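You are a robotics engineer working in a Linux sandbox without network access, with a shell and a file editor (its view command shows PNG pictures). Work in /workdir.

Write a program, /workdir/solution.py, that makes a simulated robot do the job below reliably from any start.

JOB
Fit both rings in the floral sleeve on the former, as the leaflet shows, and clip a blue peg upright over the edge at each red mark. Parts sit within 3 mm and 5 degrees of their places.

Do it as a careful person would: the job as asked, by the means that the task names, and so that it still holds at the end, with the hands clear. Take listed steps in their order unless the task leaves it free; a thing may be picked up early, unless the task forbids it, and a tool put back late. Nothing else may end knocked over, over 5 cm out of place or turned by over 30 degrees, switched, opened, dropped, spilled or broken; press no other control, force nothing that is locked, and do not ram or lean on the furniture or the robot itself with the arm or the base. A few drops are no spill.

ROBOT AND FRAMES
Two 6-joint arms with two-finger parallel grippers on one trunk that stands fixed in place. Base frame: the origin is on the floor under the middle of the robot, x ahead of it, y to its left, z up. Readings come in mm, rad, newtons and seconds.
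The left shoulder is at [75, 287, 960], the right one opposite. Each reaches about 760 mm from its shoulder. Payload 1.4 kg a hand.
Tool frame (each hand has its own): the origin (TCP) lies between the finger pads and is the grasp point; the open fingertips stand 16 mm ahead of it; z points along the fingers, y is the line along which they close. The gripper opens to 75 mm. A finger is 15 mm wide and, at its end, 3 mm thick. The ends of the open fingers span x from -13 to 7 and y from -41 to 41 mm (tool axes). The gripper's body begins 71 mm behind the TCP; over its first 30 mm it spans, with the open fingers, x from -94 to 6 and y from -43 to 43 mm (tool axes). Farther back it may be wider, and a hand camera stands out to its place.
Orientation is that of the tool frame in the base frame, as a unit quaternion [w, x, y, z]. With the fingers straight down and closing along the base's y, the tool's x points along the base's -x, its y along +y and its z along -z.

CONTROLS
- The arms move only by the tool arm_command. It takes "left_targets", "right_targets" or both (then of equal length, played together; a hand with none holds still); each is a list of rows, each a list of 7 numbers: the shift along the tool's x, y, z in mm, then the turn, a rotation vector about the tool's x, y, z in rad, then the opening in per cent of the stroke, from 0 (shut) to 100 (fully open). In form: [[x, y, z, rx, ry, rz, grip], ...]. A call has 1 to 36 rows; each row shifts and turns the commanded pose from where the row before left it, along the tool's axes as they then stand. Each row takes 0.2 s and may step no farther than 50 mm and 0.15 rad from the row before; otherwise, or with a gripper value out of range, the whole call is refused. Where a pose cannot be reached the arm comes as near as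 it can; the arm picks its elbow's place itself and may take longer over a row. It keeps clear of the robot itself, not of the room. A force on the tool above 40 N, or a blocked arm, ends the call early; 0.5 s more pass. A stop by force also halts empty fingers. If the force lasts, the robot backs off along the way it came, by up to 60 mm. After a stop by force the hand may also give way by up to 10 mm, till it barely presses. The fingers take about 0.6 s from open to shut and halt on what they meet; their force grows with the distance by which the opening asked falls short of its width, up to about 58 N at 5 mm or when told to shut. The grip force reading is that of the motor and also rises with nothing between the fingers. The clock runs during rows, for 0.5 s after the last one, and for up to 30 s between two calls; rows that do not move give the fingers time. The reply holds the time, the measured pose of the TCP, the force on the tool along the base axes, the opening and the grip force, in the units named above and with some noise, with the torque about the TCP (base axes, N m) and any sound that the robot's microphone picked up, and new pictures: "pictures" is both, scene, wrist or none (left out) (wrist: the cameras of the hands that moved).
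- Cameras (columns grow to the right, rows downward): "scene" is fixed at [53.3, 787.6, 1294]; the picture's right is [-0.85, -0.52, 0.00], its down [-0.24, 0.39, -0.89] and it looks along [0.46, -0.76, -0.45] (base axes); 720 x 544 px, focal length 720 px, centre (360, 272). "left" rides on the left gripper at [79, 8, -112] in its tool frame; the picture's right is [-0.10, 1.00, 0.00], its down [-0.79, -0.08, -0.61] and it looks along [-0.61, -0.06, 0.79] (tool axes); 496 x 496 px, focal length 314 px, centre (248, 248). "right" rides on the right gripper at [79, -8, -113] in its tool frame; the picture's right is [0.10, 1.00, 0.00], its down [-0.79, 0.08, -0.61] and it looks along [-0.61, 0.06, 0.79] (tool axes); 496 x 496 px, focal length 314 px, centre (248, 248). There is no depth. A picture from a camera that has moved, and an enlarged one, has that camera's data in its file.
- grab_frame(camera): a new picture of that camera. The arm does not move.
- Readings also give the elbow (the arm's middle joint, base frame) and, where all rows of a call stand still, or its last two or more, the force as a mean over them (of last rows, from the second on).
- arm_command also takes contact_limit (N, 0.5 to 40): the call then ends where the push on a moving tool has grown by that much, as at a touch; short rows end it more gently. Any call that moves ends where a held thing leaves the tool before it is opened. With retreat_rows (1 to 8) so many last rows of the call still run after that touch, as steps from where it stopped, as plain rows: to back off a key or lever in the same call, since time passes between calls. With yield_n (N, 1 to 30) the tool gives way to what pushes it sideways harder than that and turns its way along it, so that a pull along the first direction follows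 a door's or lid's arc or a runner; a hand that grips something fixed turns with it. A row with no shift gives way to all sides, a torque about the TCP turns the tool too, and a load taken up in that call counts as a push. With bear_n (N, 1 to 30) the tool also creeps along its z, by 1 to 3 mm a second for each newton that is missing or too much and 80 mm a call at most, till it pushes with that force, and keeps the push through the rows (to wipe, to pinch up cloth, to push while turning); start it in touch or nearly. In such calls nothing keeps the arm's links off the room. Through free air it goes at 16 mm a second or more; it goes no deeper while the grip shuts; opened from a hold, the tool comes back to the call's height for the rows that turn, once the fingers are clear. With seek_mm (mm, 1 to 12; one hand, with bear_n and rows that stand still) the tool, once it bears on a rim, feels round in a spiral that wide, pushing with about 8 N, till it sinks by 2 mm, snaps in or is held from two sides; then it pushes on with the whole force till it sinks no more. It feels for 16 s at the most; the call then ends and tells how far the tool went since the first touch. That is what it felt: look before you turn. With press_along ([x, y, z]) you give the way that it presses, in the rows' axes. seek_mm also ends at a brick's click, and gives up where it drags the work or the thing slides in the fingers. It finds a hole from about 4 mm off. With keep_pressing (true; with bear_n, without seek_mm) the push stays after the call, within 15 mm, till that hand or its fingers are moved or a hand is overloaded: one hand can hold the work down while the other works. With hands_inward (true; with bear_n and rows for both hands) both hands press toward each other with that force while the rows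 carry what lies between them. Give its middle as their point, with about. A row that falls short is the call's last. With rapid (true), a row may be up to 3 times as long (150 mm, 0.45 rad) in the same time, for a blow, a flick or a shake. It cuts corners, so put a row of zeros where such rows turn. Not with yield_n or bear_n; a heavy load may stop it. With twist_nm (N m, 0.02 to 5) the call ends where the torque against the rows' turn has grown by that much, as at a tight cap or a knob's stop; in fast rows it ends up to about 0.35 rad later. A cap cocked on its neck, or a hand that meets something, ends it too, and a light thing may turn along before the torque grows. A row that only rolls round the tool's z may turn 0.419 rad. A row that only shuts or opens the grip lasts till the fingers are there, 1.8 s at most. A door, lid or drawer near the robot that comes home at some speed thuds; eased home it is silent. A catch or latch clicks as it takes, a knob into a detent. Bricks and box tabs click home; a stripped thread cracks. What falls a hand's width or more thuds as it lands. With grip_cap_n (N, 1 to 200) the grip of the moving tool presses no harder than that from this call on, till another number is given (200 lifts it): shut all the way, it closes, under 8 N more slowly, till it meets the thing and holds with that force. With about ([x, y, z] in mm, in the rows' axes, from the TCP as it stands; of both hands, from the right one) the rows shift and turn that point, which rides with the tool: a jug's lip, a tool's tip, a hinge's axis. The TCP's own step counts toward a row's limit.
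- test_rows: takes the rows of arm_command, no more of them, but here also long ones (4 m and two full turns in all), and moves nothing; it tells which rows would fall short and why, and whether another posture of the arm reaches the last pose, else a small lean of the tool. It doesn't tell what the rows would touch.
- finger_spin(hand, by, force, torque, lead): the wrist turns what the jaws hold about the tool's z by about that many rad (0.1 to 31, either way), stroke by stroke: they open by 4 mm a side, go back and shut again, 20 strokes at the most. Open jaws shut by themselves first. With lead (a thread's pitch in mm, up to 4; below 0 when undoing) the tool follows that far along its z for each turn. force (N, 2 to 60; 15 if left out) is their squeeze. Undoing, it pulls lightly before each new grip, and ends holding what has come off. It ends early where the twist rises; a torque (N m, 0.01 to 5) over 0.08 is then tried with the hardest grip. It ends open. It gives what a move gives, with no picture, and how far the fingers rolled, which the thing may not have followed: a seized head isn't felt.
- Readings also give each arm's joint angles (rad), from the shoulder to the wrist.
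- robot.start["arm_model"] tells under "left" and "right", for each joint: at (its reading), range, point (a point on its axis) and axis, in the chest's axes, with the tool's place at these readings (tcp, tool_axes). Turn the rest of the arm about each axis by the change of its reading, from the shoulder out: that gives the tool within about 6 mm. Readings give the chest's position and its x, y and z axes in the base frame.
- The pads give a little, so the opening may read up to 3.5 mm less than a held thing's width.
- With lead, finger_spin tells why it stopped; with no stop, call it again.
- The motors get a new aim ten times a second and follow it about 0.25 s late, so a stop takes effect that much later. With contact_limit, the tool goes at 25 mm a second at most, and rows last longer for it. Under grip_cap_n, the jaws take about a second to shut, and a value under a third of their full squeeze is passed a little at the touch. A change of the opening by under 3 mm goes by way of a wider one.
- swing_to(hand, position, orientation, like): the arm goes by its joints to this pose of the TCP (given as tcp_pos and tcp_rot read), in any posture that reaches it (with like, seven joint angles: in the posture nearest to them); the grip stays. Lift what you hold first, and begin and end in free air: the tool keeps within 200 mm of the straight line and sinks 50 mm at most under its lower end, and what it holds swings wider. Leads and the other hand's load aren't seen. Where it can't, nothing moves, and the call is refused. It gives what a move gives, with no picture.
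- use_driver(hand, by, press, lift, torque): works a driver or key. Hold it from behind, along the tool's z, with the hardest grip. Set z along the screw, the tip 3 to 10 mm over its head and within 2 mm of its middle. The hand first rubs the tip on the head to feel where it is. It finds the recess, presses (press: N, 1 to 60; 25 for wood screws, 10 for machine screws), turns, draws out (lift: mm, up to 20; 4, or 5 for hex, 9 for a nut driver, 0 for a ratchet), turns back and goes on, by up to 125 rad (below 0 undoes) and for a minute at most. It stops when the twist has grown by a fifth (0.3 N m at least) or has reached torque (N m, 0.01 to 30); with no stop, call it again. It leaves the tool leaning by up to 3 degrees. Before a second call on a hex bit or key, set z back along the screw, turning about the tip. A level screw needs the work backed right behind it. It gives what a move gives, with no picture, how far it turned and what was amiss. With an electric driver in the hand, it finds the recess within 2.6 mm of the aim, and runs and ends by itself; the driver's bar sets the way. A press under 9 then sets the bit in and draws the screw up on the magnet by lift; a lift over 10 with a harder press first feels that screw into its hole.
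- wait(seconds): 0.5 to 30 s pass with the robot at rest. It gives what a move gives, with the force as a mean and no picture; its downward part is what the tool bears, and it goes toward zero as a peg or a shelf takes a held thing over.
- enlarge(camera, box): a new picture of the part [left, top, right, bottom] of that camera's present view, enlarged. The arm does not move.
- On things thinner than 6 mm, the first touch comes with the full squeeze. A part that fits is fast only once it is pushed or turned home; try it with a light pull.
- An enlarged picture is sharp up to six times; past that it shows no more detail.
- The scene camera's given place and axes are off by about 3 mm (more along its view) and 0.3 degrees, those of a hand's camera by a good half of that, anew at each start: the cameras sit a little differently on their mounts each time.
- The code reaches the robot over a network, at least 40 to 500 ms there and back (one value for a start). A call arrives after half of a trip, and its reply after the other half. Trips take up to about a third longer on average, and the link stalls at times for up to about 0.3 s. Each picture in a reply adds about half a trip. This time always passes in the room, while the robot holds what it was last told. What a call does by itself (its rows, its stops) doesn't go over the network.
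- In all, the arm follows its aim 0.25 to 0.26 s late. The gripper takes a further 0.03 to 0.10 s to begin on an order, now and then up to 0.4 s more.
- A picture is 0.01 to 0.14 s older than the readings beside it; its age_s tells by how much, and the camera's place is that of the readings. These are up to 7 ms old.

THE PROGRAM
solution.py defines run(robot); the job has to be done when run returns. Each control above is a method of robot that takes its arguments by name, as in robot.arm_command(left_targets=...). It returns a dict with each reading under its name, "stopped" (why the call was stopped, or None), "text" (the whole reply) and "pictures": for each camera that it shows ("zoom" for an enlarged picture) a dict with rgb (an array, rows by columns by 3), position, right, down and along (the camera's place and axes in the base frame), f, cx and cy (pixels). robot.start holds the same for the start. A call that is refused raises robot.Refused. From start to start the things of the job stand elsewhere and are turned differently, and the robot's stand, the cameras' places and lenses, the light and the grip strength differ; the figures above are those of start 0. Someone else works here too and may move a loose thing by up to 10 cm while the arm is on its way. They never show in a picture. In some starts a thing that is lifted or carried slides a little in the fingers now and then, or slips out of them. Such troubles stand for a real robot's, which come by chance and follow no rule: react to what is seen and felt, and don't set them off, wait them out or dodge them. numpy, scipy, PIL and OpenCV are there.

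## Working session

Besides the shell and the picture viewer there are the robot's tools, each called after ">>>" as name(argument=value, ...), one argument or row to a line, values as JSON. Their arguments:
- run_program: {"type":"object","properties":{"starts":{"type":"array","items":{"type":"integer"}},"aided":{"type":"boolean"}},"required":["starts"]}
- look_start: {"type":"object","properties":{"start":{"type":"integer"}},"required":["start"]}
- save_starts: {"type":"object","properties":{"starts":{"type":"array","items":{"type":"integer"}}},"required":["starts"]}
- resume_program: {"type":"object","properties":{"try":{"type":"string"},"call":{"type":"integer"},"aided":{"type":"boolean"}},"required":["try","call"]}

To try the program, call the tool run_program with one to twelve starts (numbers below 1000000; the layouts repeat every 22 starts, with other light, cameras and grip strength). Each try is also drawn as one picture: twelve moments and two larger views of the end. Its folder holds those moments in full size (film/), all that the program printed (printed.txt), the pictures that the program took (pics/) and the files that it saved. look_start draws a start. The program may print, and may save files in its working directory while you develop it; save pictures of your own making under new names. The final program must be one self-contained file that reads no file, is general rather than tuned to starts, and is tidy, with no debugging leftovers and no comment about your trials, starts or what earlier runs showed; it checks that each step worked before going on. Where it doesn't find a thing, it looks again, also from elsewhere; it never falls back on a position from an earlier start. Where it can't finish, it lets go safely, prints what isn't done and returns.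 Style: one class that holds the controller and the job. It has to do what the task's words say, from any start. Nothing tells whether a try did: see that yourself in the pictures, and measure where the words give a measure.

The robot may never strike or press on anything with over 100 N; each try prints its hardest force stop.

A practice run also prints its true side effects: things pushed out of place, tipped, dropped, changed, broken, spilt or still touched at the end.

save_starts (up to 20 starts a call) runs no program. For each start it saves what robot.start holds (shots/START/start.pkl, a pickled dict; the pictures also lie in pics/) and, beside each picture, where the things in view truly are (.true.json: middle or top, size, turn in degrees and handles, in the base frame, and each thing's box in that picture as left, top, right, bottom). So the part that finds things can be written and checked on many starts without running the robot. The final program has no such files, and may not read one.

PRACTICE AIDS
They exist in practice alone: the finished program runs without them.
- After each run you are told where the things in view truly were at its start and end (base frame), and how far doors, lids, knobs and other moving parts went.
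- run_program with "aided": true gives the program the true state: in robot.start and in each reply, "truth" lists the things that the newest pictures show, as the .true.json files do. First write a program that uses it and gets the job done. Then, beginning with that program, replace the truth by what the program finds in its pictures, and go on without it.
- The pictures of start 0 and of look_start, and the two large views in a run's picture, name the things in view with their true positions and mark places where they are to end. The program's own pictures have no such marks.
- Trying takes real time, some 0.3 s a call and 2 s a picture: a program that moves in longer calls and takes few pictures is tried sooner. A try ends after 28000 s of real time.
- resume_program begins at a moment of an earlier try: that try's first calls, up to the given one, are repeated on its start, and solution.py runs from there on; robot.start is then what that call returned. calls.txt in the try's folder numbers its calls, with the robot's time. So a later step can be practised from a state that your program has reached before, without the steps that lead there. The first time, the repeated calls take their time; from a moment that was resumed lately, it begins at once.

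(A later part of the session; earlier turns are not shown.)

```bash
cd /workdir && ls && wc -l vis.py arm.py kit.py core.py job.py pegs.py dev.py m2.py build.py && cat m2.py build.py dev.py
```

```text
arm.py
base.py
build.py
core.py
couple.py
cr3.py
creep.py
creep2.py
dbg.py
dev.py
dry.py
dry1.py
e5.py
e6.py
e7.py
e8.py
e9.py
ea.py
eb.py
em.py
ex2.py
exp1.py
exp2.py
exp3.py
exp4.py
fing.py
fing2.py
fing3.py
fing4.py
fm.pkl
fm.py
fm2.py
fr.py
gauge.py
geo.py
gp.pkl
gp1.py
gp2.py
j.py
job.py
kin.py
kit.py
leaf.py
lib.py
log.txt
m0.png
m1.png
m1.py
m2.py
m3.py
m4.py
m5.py
m6.py
m7.py
m8.py
m9.py
mm.py
mont.py
montf.py
old
old2
old3
old4
old5
old6
pegm.py
pegs.py
pegz.py
pics
plot.py
r9.py
reach.py
reach2.py
reach3.py
replay.py
runs
sa.py
sg1.py
sg2.py
sg3.py
sg4.py
sg5.py
sg6.py
sg7.py
sg8.py
shots
solution.py
solution_018.py
stalk.py
start0
summ.py
sv.py
t1.py
t2.py
t3.py
t4.py
t5.py
t6.py
t7.py
turnreach.py
vis.py
   507 vis.py
    68 arm.py
   133 kit.py
   452 core.py
   365 job.py
   334 pegs.py
    96 dev.py
     2 m2.py
    10 build.py
  1967 total
def run(robot):
    begin(robot).run()
import sys,re,base64,zlib
# usage: build.py main.py [state.pkl|-] [out]
files=['vis.py','arm.py','kit.py','core.py','job.py','pegs.py','dev.py',sys.argv[1]]
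parts=[open(f).read() for f in files]
out=parts[0]
for f,p in zip(files[1:],parts[1:]):
    p=re.sub(r'^from (vis|arm|kit|core|job) import \*\n','',p,flags=re.M)
    out+=p if f in('job.py','pegs.py') else '\n\n'+p.lstrip('\n')
out+='\nSTATE=%r\n'%(base64.b64encode(zlib.compress(open(sys.argv[2],'rb').read())).decode() if len(sys.argv)>2 and sys.argv[2]!='-' else '')
open(sys.argv[3] if len(sys.argv)>3 else 'solution.py','w').write(out)
import pickle, base64, zlib, time as _time, traceback
from PIL import Image as _Image
np.set_printoptions(precision=2, suppress=True, linewidth=220)
_n=[0]
_log=open('log.txt','w',buffering=1)
def _debug(self,*a):
    print(f'[{self.robot.count} t{self.readings.get("time_s",0):.0f}]',*[round(float(x),2) if isinstance(x,(float,np.floating)) else x for x in a],file=_log)
Job.debug=_debug
_last=[None,None]
def _debug_look(self, hand, view, result, load=None):
    if load is None or _last[0] is not view:
        _n[0]+=1; _last[0]=view; _last[1]=view.rgb.copy()
    im=_last[1]
    if result.edges is not None:
        for p,h in zip(result.edges.pixel.round().astype(int).clip(0,np.array(im.shape[1::-1])-1),result.edges.hit): im[p[1],p[0]]=((0,255,0) if load is None else (255,255,0)) if h else (255,0,255)
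    _Image.fromarray(im[::-1,::-1]).save(f'L{_n[0]:03d}_{hand[0]}.jpg',quality=90,subsampling=0)
    items=result.things.items() if isinstance(result.things,dict) else zip(self.world,result.things)
    e=offset(result.camera.pose@inv(self.arms[hand].mount),self.tool(hand)) if load is None else offset(result.things['load'].pose,load.pose)
    self.debug(f'  L{_n[0]}{hand[0]} sc{result.score:.2f} {e[:3].round(1)}{(e[3:]/DEG).round(1)}',' '.join(f'{k}:{t.seen}/{t.share:.2f}' for k,t in items if t.seen and (isinstance(k,str) or t.doubt.any())))
Job.debug_look=_debug_look
Job.verbose=False
def _debug_settle(self,hand,error,change,done):
    if self.verbose: self.debug('    s',error.round(1),(change*1000).round(1),(done*1000).round(1),'sag',(self.arms[hand].sag*1000).round(0))
Job.debug_settle=_debug_settle
Job.debug_settled=lambda self,hand,n,e: self.debug('   settled',n,e[:3].round(1),(e[3:]/DEG).round(1))
def skeleton(j,hand,q):
    ch=j.arms[hand].chain; m=np.eye(4); pts=[]
    for p,ax,an in zip(ch.points,ch.axes,q-ch.at):
        pts.append(apply(m,p)); m=m@about(p,ax*an)
    T=j.truly(hand,j.posture(hand,q)); pts=apply(inv(j.board),pts)
    wrist=apply(T,ch.wrist)
    sp=[(p,45) for p in np.linspace(pts[2],pts[3],8)]+[(p,50) for p in np.linspace(pts[3],wrist,3)]+[(p,45) for p in np.linspace(wrist,apply(T,[-44,0,-110]),4)]
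    sp+=[(apply(T,c),r) for c,r in (((-44,0,-86),62),((-22,0,-40),45),((0,0,0),24),((86,0,-122),22))]
    return np.array([np.r_[p,r] for p,r in sp])
def arm_gap(j,hand,q):
    a,b=skeleton(j,hand,q),skeleton(j,other(hand),j.arms[other(hand)].q)
    return (np.linalg.norm(a[:,None,:3]-b[:,:3],axis=2)-a[:,3:]-b[:,3]).min()
Job.checks=False
def _debug_go(self,hand,qs):
    if not self.checks or len(qs)<2: return
    ch=self.arms[hand].chain
    p=np.array([inverse(ch,forward(ch,q)[0])[1:] for q in qs]).min(0)
    who=' '.join(f.name for f in traceback.extract_stack()[-5:-2])
    if p[0]<3 or p[1]<0.02: self.debug('UNREACH',hand,p.round(2),who)
    if self.world and self.arms[hand].sightings:
        c=[self.clearance(hand,self.truly(hand,self.posture(hand,q)),max(self.width(hand),self.arms[hand].grip*0.75)) for q in qs]
        if min(c)<10: self.debug('NEAR',hand,np.round(c).astype(int).tolist(),who)
        g=min(arm_gap(self,hand,q) for q in qs)
        if g<45: self.debug('ARMS',hand,round(g),who)
Job.debug_go=_debug_go
_sends=open('sends.txt','w',buffering=1)
def _debug_send(self,hand,n):
    a=self.arms[hand]; print(self.robot.count,int(hand=='right'),n,self.readings['time_s'],*a.aim.round(5),*a.q.round(5),*self.readings[hand+'_contact_force'],*self.readings[hand+'_ft_torque'],file=_sends)
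Job.debug_send=_debug_send
class Counted:
    def __init__(s,robot,count=0): s._r=robot; s.count=count; s.start=robot.start; s.Refused=robot.Refused; s.truth={}
    def __getattr__(s,n):
        f=getattr(s._r,n)
        def g(*a,**k):
            s.count+=1
            return f(*a,**k)
        return g
def save(j,tag):
    d=dict(vars(j)); r=d.pop('robot'); d['readings']={k:v for k,v in d['readings'].items() if k not in('pictures','truth')}
    for a in j.arms.values(): a.lens=Rec(f=a.lens.f,centre=a.lens.centre,size=a.lens.size); a.bodies={}
    open(f'state_{r.count}_{tag}.pkl','wb').write(pickle.dumps((r.count,d))); j.debug('=== saved',tag)
def restore(robot,blob):
    count,d=pickle.loads(zlib.decompress(base64.b64decode(blob)))
    j=Job.__new__(Job); vars(j).update(d); j.robot=Counted(robot,count)
    return j
def begin(robot):
    return restore(robot,STATE) if STATE else Job(Counted(robot))
Job.debug_slid=lambda self,yes: yes and self.debug('SLID')
def _debug_step(self,step):
    if self.world and hasattr(self.robot,'_r'): save(self,f'before_{step[0].__name__}')
    self.debug('#####',step[0].__name__,*step[1:])
Job.debug_step=_debug_step
Job.debug_wide=lambda self,yes: yes and self.debug('WIDE')
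def _truth(j,t):
    t=t.get('things',[]) if isinstance(t,dict) else t
    d={x['name']:x for x in t}
    if 'spoked ring' not in d or d['spoked ring']['centre'][2]<880: return
    c=np.array(d['spoked ring']['centre']); yaw=d['spoked ring']['yaw']
    f=yaw_of(j.world['spoked'].pose) if 'spoked' in j.world else 0
    pegs=sorted((int(round((wrap(bearing(np.array(x['centre'])-c)-f)/DEG-20)/40))%9,x['centre'][2]-905.5) for x in t if x['name']=='blue peg' and x['centre'][2]>880)
    j.debug('TRUE sleeve',d.get('floral sleeve',{}).get('centre'),'ring',c,' '.join(f'{k}:{z:+.1f}' for k,z in pegs))
_note=Job.note
def _note2(self,reply):
    if reply.get('truth') and reply.get('pictures') and self.world: _truth(self,reply['truth'])
    return _note(self,reply)
Job.note=_note2

def _debug_sunk(self,hand,goal,point):
    a=self.arms[hand]; T=self.tool(hand); e=offset(T@pose(point),goal@pose(point)); ax=tool_axes(bearing(goal[:3,1])-np.pi/2,0)
    self.debug('SUNK',hand,'ahead,side,up',np.array([-ax[:,0]@e[:3],ax[:,1]@e[:3],e[2]]).round(1),(ax.T@e[3:]/DEG).round(1),'spare',round(inverse(a.chain,forward(a.chain,a.q)[0])[1]),'trail',((a.aim-a.q)*1e3).round())
Job.debug_sunk=_debug_sunk
```

```bash
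cd /workdir && cat core.py
```

```text
from kit import *

HANDS = ('left', 'right')
STROKE = 75.0
STILL = [0.0] * 6
FRICTION = np.array([3.4, 17, 8, 9.5, 5, 5.3]) * 1e-3    # how far each joint trails its command, rad
SOFT_STEP = np.array([2, 1.5, 6, 9, 2.5, 2]) * 1e-3      # a joint trails less in steps smaller than this, rad
PLAY = np.array([4, 1, 1, 1, 2, 2]) * 1e-3               # half the play between motor and link, rad
LOST = np.array([2.6, 0, 0, 0, 0, 0]) * 1e-3             # how much of that a link is first taken to lag by, rad
BOARD_HEIGHT = 750.0                                     # a first guess at a table top; the pictures correct it
NAMES = {'plain': 'plain ring', 'sleeve': 'sleeve', 'spoked': 'spoked ring', 'post': 'post'}


class Trouble(Exception):
    """A step did not work."""


def other(hand):
    return HANDS[hand == 'left']


def found(item, share=0.7, count=25):
    return item.seen >= count and item.share >= share


class Job:
    def __init__(self, robot):
        self.robot = robot
        self.readings = dict(robot.start)
        self.board = np.eye(4)
        self.world = {}
        self.racked, self.clipped, self.fitted = set(range(9)), {}, set()
        self.turning = 0                       # a turn of the former that has not been measured yet
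        self.arms = {}
        for hand in HANDS:
            chain = calibrate_chain(make_chain(robot.start, hand))
            self.arms[hand] = Rec(chain=chain, q=chain.at, aim=chain.at, commanded=chain.tool, sag=np.zeros(6),
                                  play=np.zeros(6), travel=np.zeros(6), grip=100.0,
                                  sightings=[], bodies={}, held=None, load=None, lens=make_view(robot.start['pictures'][hand]))
        self.note(robot.start)
        for arm in self.arms.values():
            arm.mount = inv(forward(arm.chain, arm.q)[0]) @ arm.lens.pose

    # ------------------------------------------------------------ readings and their errors

    def note(self, reply):
        """Takes in a reply; the joint readings are sharpened with the tool's finer position."""
        self.readings.update(reply)
        for hand, arm in self.arms.items():
            q = np.array(self.readings[hand + '_joint angles'])[JOINTS]
            w, x, y, z = self.readings[hand + '_tcp_rot']
            read = pose(self.readings[hand + '_tcp_pos'], Rotation.from_quat([x, y, z, w]).as_matrix())
            tool, jacobian = forward(arm.chain, q)
            weight = 1 / spread(0.12, 0.05)
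            a = jacobian * weight[:, None]
            q = q + np.linalg.solve(a.T @ a + np.eye(6) / 0.5e-3 ** 2, a.T @ (offset(read, tool) * weight))
            change = q - arm.q
            arm.play = np.clip(arm.play + change / PLAY, -1, 1)
            arm.travel = arm.travel + np.where(np.abs(change) > 0.8e-3, np.abs(change), 0)
            arm.q = q
        return reply

    def width(self, hand):
        return self.readings[hand + '_grip_width']

    def posture(self, hand, q, play=None):
        """The tool's pose as read (board frame), and the terms in which the reading's error is modelled."""
        arm = self.arms[hand]
        play = arm.play if play is None else play
        tool, jacobian = forward(arm.chain, q - LOST * play)
        base = carry(tool[:3, 3] - arm.chain.points[0])
        own = np.kron(np.eye(2), tool[:3, :3])
        load = (carry(tool[:3, :3] @ [-44, 0, -120]) @ jacobian)[2] / 500
        terms = np.c_[jacobian * 2.5 * DEG, base * spread(15, 2), own * spread(3, 1), jacobian * load * DEG,
                      jacobian * (q - arm.chain.at) * 0.7 * DEG, jacobian * (PLAY - LOST) * play]
        to_board = np.kron(np.eye(2), self.board[:3, :3].T)
        return Rec(q=q, pose=inv(self.board) @ tool, terms=to_board @ terms, jacobian=to_board @ jacobian,
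                   travel=arm.travel + np.abs(q - arm.q))

    @staticmethod
    def stacked(postures):
        return Rec(**{key: np.array([vars(p)[key] for p in postures]) for key in ('q', 'terms', 'jacobian', 'travel')})

    @staticmethod
    def kinship(a, b):
        """Covariance of the reading errors between two stacks of postures."""
        near = np.exp(-0.5 * ((a.q[:, None] - b.q) ** 2).sum(2) / 0.6 ** 2)
        recent = np.exp(-np.abs(a.travel[:, None] - b.travel) / 0.02) * (0.3 * PLAY) ** 2
        out = (a.jacobian[:, None] * recent[:, :, None]) @ b.jacobian.transpose(0, 2, 1)
        out = (out + near[:, :, None, None] * doubt(1.5, 0.3)).transpose(0, 2, 1, 3).reshape(6 * len(a.q), -1)
        return out + a.terms.reshape(len(out), -1) @ b.terms.reshape(6 * len(b.q), -1).T

    def learn(self, hand, tool, point, unsure, beyond=np.zeros(6)):
        """Adds a sighting of where the tool truly is; its covariance and a further step are given about that point.

        Earlier sightings from nearby that it plainly contradicts are dropped.
        """
        arm = self.arms[hand]
        here = self.posture(hand, arm.q)
        lever = carry(tool[:3, 3] - point)
        here.error, here.doubt = offset(tool, here.pose) + lever @ beyond, lever @ unsure @ lever.T + doubt(0.1, 0.03)
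        surprise = here.error - offset(self.tool(hand), here.pose)
        if surprise @ np.linalg.solve(self.tool_doubt(hand, tool[:3, 3]) + here.doubt, surprise) > 60:
            self.debug('SURPRISE', hand, surprise[:3], surprise[3:] / DEG)
            arm.sightings = [s for s in arm.sightings if np.linalg.norm(s.q - arm.q) > 0.4]
        if len(arm.sightings) >= 40:
            qs = np.array([s.q for s in arm.sightings] + [arm.q])
            gaps = np.linalg.norm(qs[:, None] - qs, axis=2) + np.tril(np.full((len(qs),) * 2, 99.0))
            del arm.sightings[gaps.min(1)[:-4].argmin()]
        arm.sightings.append(here)
        arm.stack = self.stacked(arm.sightings)
        arm.precision = np.linalg.inv(self.kinship(arm.stack, arm.stack) + block_diag(*[s.doubt for s in arm.sightings]))
        arm.weights = arm.precision @ np.concatenate([s.error for s in arm.sightings])

    def truly(self, hand, here):
        arm = self.arms[hand]
        return nudge(here.pose, self.kinship(self.stacked([here]), arm.stack) @ arm.weights) if arm.sightings else here.pose

    def tool(self, hand):
        """The tool's true pose in the board's frame."""
        return self.truly(hand, self.posture(hand, self.arms[hand].q))

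    def tool_doubt(self, hand, point):
        """The covariance of the tool's pose, about that point."""
        arm = self.arms[hand]
        here = self.posture(hand, arm.q)
        unsure = self.kinship(self.stacked([here]), self.stacked([here]))
        if arm.sightings:
            link = self.kinship(self.stacked([here]), arm.stack)
            unsure = unsure - link @ arm.precision @ link.T
        lever = carry(point - self.truly(hand, here)[:3, 3])
        return lever @ unsure @ lever.T

    def solve(self, hand, goal, rounds=2):
        """Joint readings at which the tool truly stands at the goal, with the reach and joint room to spare."""
        chain = self.arms[hand].chain
        read = goal
        for _ in range(rounds):
            here = self.posture(hand, inverse(chain, self.board @ read)[0], np.zeros(6))
            read = goal @ inv(self.truly(hand, here)) @ here.pose
        return inverse(chain, self.board @ read)

    # ------------------------------------------------------------ planning

    def shoulder(self, hand):
        return apply(inv(self.board), self.arms[hand].chain.points[0])

    def reach(self, hand, *goals):
        """The reach that the arm has to spare at the hardest of the goals; a near joint limit counts too."""
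        return min(min(spare, 200 * room) for _, spare, room in (self.solve(hand, goal, 1) for goal in goals))

    def best_tilt(self, hand, goals, low, high):
        """The tilt (from low to high degrees) that suits the goals which a function of it gives, with its cost."""
        options = []
        for tilt in np.arange(low, high + 0.1, 2.0):
            spare = self.reach(hand, *goals(tilt * DEG))
            cost = tilt + 2 * max(tilt - 62, 0) + 2 * max(26 - spare, 0) + 1000 * (spare < 6)
            options.append(Rec(tilt=tilt * DEG, cost=cost))
            if spare > 26:
                break
        return min(options, key=lambda option: option.cost)

    def lifted(self, hand, goal, height):
        """The goal raised by that height; drawn in and turned to point away from the shoulder if the arm needs it."""
        back = unit((self.shoulder(hand) - goal[:3, 3]) * [1, 1, 0])
        swing = np.clip(wrap(bearing(-back) + np.pi / 2 - bearing(goal[:3, 1])), *np.array([-0.4, 0.4]) * height * DEG)
        options = []
        for ease in np.linspace(0, 1, 9):
            option = pose(goal[:3, 3] + height * (Z + ease * back), turn(Z * ease * swing) @ goal[:3, :3])
            options.append((self.reach(hand, option), option))
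            if options[-1][0] > 18:
                break
        return max(options, key=lambda option: option[0])[1]

    def leaned(self, hand, goal, pivot, spare=20.0):
        """The goal, with the fingers tipped up about the pivot till the arm has that reach to spare.

        An arm that is nearly stretched out sways for seconds after a move.
        """
        options = []
        for extra in np.arange(0, 20, 1.0) * DEG:
            option = about(pivot, -goal[:3, 1] * extra) @ goal
            options.append((self.reach(hand, option), option))
            if options[-1][0] > spare:
                break
        return max(options, key=lambda option: option[0])[1]

    def clearance(self, hand, tool, width, *touched):
        """How near the hand and its load come there to the table and to what they are not meant to touch."""
        arm, width = self.arms[hand], round(width)
        if width not in arm.bodies:
            arm.bodies[width] = thing(hand_body(width, arm.mount), np.eye(4))
        riding = [moved(item, tool @ item.pose) for item in (arm.bodies[width], arm.load) if item]
        return min([apply(a.pose, a.cloud)[:, 2].min() + 12 for a in riding]
                   + [gap(a, b) for a in riding for name, b in self.world.items() if name not in touched])

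    def vantage(self, hand, target, aside=0.0, distance=330.0, dip=40 * DEG):
        """A pose from which the hand's camera sees the target below its fingers, as near to that as the arm allows."""
        for ease, stretch in product(np.linspace(0, 1, 11), (80, -100)):
            heading, slope = bearing(target - self.shoulder(hand)) + aside * (1 - ease / 2), dip * (1 - ease / 2)
            axes = tool_axes(heading, 70 * DEG - slope)
            eye = target + (distance + stretch * ease) * (np.sin(slope) * Z - np.cos(slope) * spoke(heading))
            goal = pose(eye - axes @ self.arms[hand].mount[:3, 3], axes)
            if self.reach(hand, goal) > 20:
                return goal
        raise Trouble('there is no place to look from')

    # ------------------------------------------------------------ moving

    def send(self, hand, rows, **options):
        for first in range(0, len(rows), 36):
            reply = self.note(self.robot.arm_command(**{hand + '_targets': rows[first:first + 36]}, **options))
            self.debug_send(hand, len(rows))
            if reply['stopped']:
                self.debug('STOP', reply['text'])
                self.swing(hand, self.arms[hand].q)
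                raise Trouble(f'the {hand} arm was stopped: {reply["stopped"]}')

    def play(self, hand, aims, opening=None):
        """Commands these joint angles in turn, with a row or more for each; then opens the fingers so wide."""
        arm = self.arms[hand]
        aims, rows = list(aims), []
        while aims:
            step = inv(arm.commanded) @ forward(arm.chain, aims[0])[0]
            shift, spin = step[:3, 3].round(1), rotvec(step[:3, :3]).round(3)    # the robot rounds finer rows
            if np.linalg.norm(shift) > 49 or np.linalg.norm(spin) > 0.148:
                aims.insert(0, (arm.aim + aims[0]) / 2)
            else:
                rows.append([*shift.tolist(), *spin.tolist(), arm.grip])
                arm.commanded, arm.aim = arm.commanded @ pose(shift, turn(spin)), aims.pop(0)
        if opening is not None:
            rows += [STILL + [arm.grip], STILL + [100 * opening / STROKE]]
            arm.grip = rows[-1][-1]
        self.send(hand, rows)

    def swing(self, hand, q):
        """Goes to these joint angles by swing_to, which also fixes what the arm is commanded to."""
        arm = self.arms[hand]
        goal = forward(arm.chain, q)[0]
        x, y, z, w = Rotation.from_matrix(goal[:3, :3]).as_quat()
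        self.note(self.robot.swing_to(hand=hand, position=goal[:3, 3].tolist(), orientation=[w, x, y, z],
                                      like=np.insert(q, 2, 0.0).tolist()))
        arm.commanded, arm.aim = goal, q

    def follow(self, hand, way_points, pace, opening=None):
        """Runs through joint way points, leading each joint by its friction; pace is mm a row."""
        arm = self.arms[hand]
        self.debug_go(hand, way_points)
        last, steps = arm.q, []
        for q in way_points:
            count = int(np.linalg.norm((forward(arm.chain, q)[1] @ (q - last))[:3]) / pace * 0.9) + 1
            steps += list(np.linspace(last, q, count + 1)[1:])
            last = q
        lead = arm.sag + FRICTION * np.tanh(np.diff([arm.q] + steps, axis=0) / SOFT_STEP)
        self.play(hand, np.clip(steps + lead, *arm.chain.limits.T), opening)

    def straight(self, hand, last, *goals):
        """Joint way points along straight lines from a pose through the goals."""
        way_points = []
        for goal in goals:
            step = offset(goal, last)
            count = int(max(np.linalg.norm(step[:3]) / 42, np.linalg.norm(step[3:]) / 0.125)) + 1
            way_points += [self.solve(hand, nudge(last, step * (k + 1) / count))[0] for k in range(count)]
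            last = goal
        return way_points

    def go(self, hand, *goals, pace=42.0, opening=None):
        """Moves along straight lines through the goals."""
        self.follow(hand, self.straight(hand, self.tool(hand), *goals), pace, opening)

    def travel(self, hand, goal):
        """Goes up, across and down to the goal, so high that the hand and its load clear everything."""
        start, width = self.tool(hand), self.arms[hand].grip * STROKE / 100
        for height in np.arange(min(start[2, 3], goal[2, 3]), 460, 20):
            up, down = (self.lifted(hand, end, max(height - end[2, 3], 0)) for end in (start, goal))
            step = offset(down, up)
            count = int(np.linalg.norm(step[:3]) / 30 + np.linalg.norm(step[3:]) / 0.3) + 2
            across = np.linspace(self.solve(hand, up)[0], self.solve(hand, down)[0], count)
            if all(self.clearance(hand, self.truly(hand, self.posture(hand, q)), width) > 15 for q in across):
                way_points = self.straight(hand, start, up) + list(across[1:]) + self.straight(hand, down, goal)
                return self.follow(hand, way_points, 45.0)
        raise Trouble('there is no free way')

    def rise(self, hand, height, pace=12.0):
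        """Moves straight up or down with the three joints that work in the arm's upright plane."""
        arm = self.arms[hand]
        tool = self.tool(hand)
        goal = raised(tool, height)
        if height > 0:
            goal = self.leaned(hand, goal, apply(goal, CORNER), min(self.reach(hand, tool) - 1, 12))
        steps = np.linspace(0, offset(goal, tool), int(abs(height) / pace) + 2)
        qs = np.array([self.solve(hand, nudge(tool, step))[0] for step in steps])
        self.follow(hand, arm.q + (qs[1:] - qs[0]) * [0, 1, 1, 1, 0, 0], pace)

    def sink(self, hand, goal, point):
        """Lowers a point of the tool to its goal in one move, near the shoulder's height.

        A joint that sticks spoils the height, so the shoulder is made to run too; the fingers' tilt takes that up.
        """
        arm = self.arms[hand]
        q, play = arm.q - [0, 0.016, 0, 0, 0, 0], np.r_[arm.play[0], -1, 1, -1, arm.play[4:]]
        for _ in range(3):
            here = self.posture(hand, q, play)
            tool = self.truly(hand, here)
            rates = (carry(tool[:3, :3] @ point) @ here.jacobian)[:3, 2:4]
            q[2:4] += np.linalg.lstsq(rates, apply(goal, point) - apply(tool, point), rcond=None)[0]
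        arm.sag[1:4] = 0
        self.follow(hand, [q], pace=4.5)
        self.debug_sunk(hand, goal, point)

    def settle(self, hand, goal, within, point=(0, 0, 0), axes=np.eye(3), tries=5):
        """Brings a point of the tool to its goal by small moves; within is a spread along the axes.

        The shoulder's lift is the roughest joint, so it is left still where the others can do the work.
        Returns whether the point has come near its goal.
        """
        arm = self.arms[hand]
        scale, sag = np.kron(np.eye(2), axes.T) / within[:, None], arm.sag

        def error_after(change):
            tool = self.truly(hand, self.posture(hand, arm.q + change, np.clip(arm.play + change / PLAY, -1, 1)))
            return scale @ offset(goal @ pose(point), tool @ pose(point))

        for attempt in range(tries + 1):
            change = np.zeros(6)
            error = error_after(change)
            if np.abs(error).max() < 1 or attempt == tries:
                self.debug_settled(hand, attempt, error * within)
                near = np.abs(error).max() < 1.5
                arm.sag = arm.sag if near else sag
                return near
            rates = scale @ carry(self.tool(hand)[:3, :3] @ point) @ self.posture(hand, arm.q).jacobian
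            options = []
            for lift in (0, 1):
                a = rates * [1, lift, 1, 1, 1, 1]
                gain = np.linalg.solve(a.T @ a + np.eye(6) / 0.1 ** 2, a.T)
                options.append((((error - a @ gain @ error) ** 2).sum() + 0.3 * ((a[:, 1] * 3e-3) ** 2).sum(), gain))
            gain = min(options, key=lambda option: option[0])[1]
            for _ in range(6):
                change = change + 0.8 * gain @ error_after(change)
            aim = arm.q + change
            self.follow(hand, [aim], pace=8.0)
            arm.sag = np.clip(arm.sag + 0.3 * np.clip(aim - arm.q, -0.01, 0.01), -0.03, 0.03)
            self.debug_settle(hand, error, change, change + arm.q - aim)

    def set_grip(self, hand, width, **options):
        arm = self.arms[hand]
        arm.grip = 100 * width / STROKE
        self.send(hand, [STILL + [arm.grip]], **options)

    # ------------------------------------------------------------ looking

    def snap(self, hand, point=None, size=None):
        """A new picture of that hand's camera; with a point, enlarged to show that size around it."""
        if point is None:
            return make_view(self.note(self.robot.grab_frame(camera=hand))['pictures'][hand])
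        arm = self.arms[hand]
        camera = self.tool(hand) @ arm.mount
        half = np.clip(arm.lens.f * size / 2 / apply(inv(camera), point)[2], arm.lens.size.min() / 12, arm.lens.size.min() / 2)
        middle = np.clip(project(arm.lens, camera, point), half, arm.lens.size - half)
        box = [int(n) for n in np.r_[middle - half, middle + half]]
        return make_view(self.note(self.robot.enlarge(camera=hand, box=box))['pictures']['zoom'])

    def camera(self, hand):
        """That hand's camera as expected, with what rides in front of it."""
        arm = self.arms[hand]
        place = self.tool(hand) @ arm.mount
        screens = [thing(hand_solids(self.width(hand)), np.eye(4))] + [arm.load] * (arm.held is not None)
        return Rec(pose=place, doubt=self.tool_doubt(hand, place[:3, 3]) + doubt(0.5, 0.15),
                   screens=[reframed(s, inv(arm.mount)) for s in screens])

    def carried(self, hand):
        """What that hand holds, in the board's frame."""
        return reframed(self.arms[hand].load, self.tool(hand))

    def match(self, hand, view, camera, things):
        """Fits the named things to a picture; the other things only hide."""
        screens = [item for name, item in self.world.items() if name not in things]
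        screens.append(thing(hand_solids(self.width(other(hand)) + 2), self.tool(other(hand))))
        if self.arms[other(hand)].held is not None and 'load' not in things:
            screens.append(self.carried(other(hand)))
        result = fit(view, camera, list(things.values()), screens)
        result.things = dict(zip(things, result.things))
        return result

    def look(self, hand, point=None, size=None, view=None):
        """Takes a picture and learns from it where the hands, the things and what is held truly are."""
        arm = self.arms[hand]
        view, expected, result = view or self.snap(hand, point, size), self.camera(hand), None
        for stray, slack in ((1, 1), (9, 50)):
            camera = moved(expected, expected.pose, expected.doubt * stray)
            things = {name: moved(item, item.pose, item.doubt + item.slack * slack) for name, item in self.world.items()}
            trial = self.match(hand, view, camera, things)
            self.debug_look(hand, view, trial)
            if result is None or trial.score > result.score + 0.08:
                result, prior = trial, camera
                self.debug_wide(stray > 1)
            if result.score > 0.6:
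                break
        result.view, result.good = view, result.score > 0.42
        if result.good:
            self.learn(hand, result.camera.pose @ inv(arm.mount), result.camera.pose[:3, 3], *evidence(prior, result.camera))
        for name, item in result.things.items():
            if result.good and found(item, 0.55):
                self.world[name] = item
            else:
                self.world[name].seen, self.world[name].share = item.seen, item.share * result.good
        result.camera.doubt = np.zeros((6, 6))
        result.camera.screens = result.camera.screens[:1]
        for holder in HANDS:
            if self.arms[holder].held is not None and (result.good or holder == hand):
                self.track(holder, hand, result)
        return result

    def track(self, holder, hand, result):
        """Finds what a hand holds in a picture, and shares out the news between the hand's pose and its hold."""
        arm = self.arms[holder]
        load = self.carried(holder)
        place, stray = self.tool(hand) @ arm.mount, 0
        if holder != hand:
            place, stray = result.camera.pose, self.tool_doubt(holder, load.pose[:3, 3]) + doubt(0.2, 0.1)
        # A thing's size in the picture tells little of how far off it is.
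        sight = np.r_[load.pose[:3, 3] - place[:3, 3], 0, 0, 0] * 0.4 / load.radius
        camera, seen = moved(result.camera, place, np.outer(sight, sight)), None
        slid = reframed(moved(arm.load, arm.load.pose, arm.load.slide), self.tool(holder)).doubt
        for slack in (load.slack, load.slack + slid):
            expected = moved(load, load.pose, load.doubt + slack + stray)
            trial = self.match(hand, result.view, camera, {'load': expected})
            if seen is None or trial.score > best.score + 0.08 and trial.things['load'].share > 0.75:
                self.debug_slid(seen is not None)
                best, seen, prior = trial, trial.things['load'], expected
            if seen.share > 0.7:
                break
        self.debug_look(hand, result.view, best, load)
        if found(seen, 0.55, 15):
            if holder != hand:
                hold, (unsure, beyond) = prior.doubt - stray, evidence(prior, seen)
                self.learn(holder, seen.pose @ inv(arm.load.pose), seen.pose[:3, 3], unsure + hold, beyond)
                gain = hold @ np.linalg.inv(prior.doubt)
                seen.doubt = hold - gain @ (prior.doubt - seen.doubt) @ gain.T
            arm.load = reframed(seen, inv(self.tool(holder)))
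        arm.load.seen, arm.load.share = seen.seen, seen.share

    def calibrate_camera(self, hand, view):
        """Finds where the camera sits on its mount from the open fingers in its picture."""
        arm = self.arms[hand]
        camera = Rec(pose=arm.mount, doubt=doubt(2.5, 0), screens=[])
        result = fit(view, camera, [thing(finger_contours(self.width(hand)), np.eye(4))])
        self.debug('mount', hand, result.camera.pose[:3, 3], arm.mount[:3, 3], result.score)
        if found(result.things[0]):
            arm.mount = result.camera.pose
        return found(result.things[0])
```

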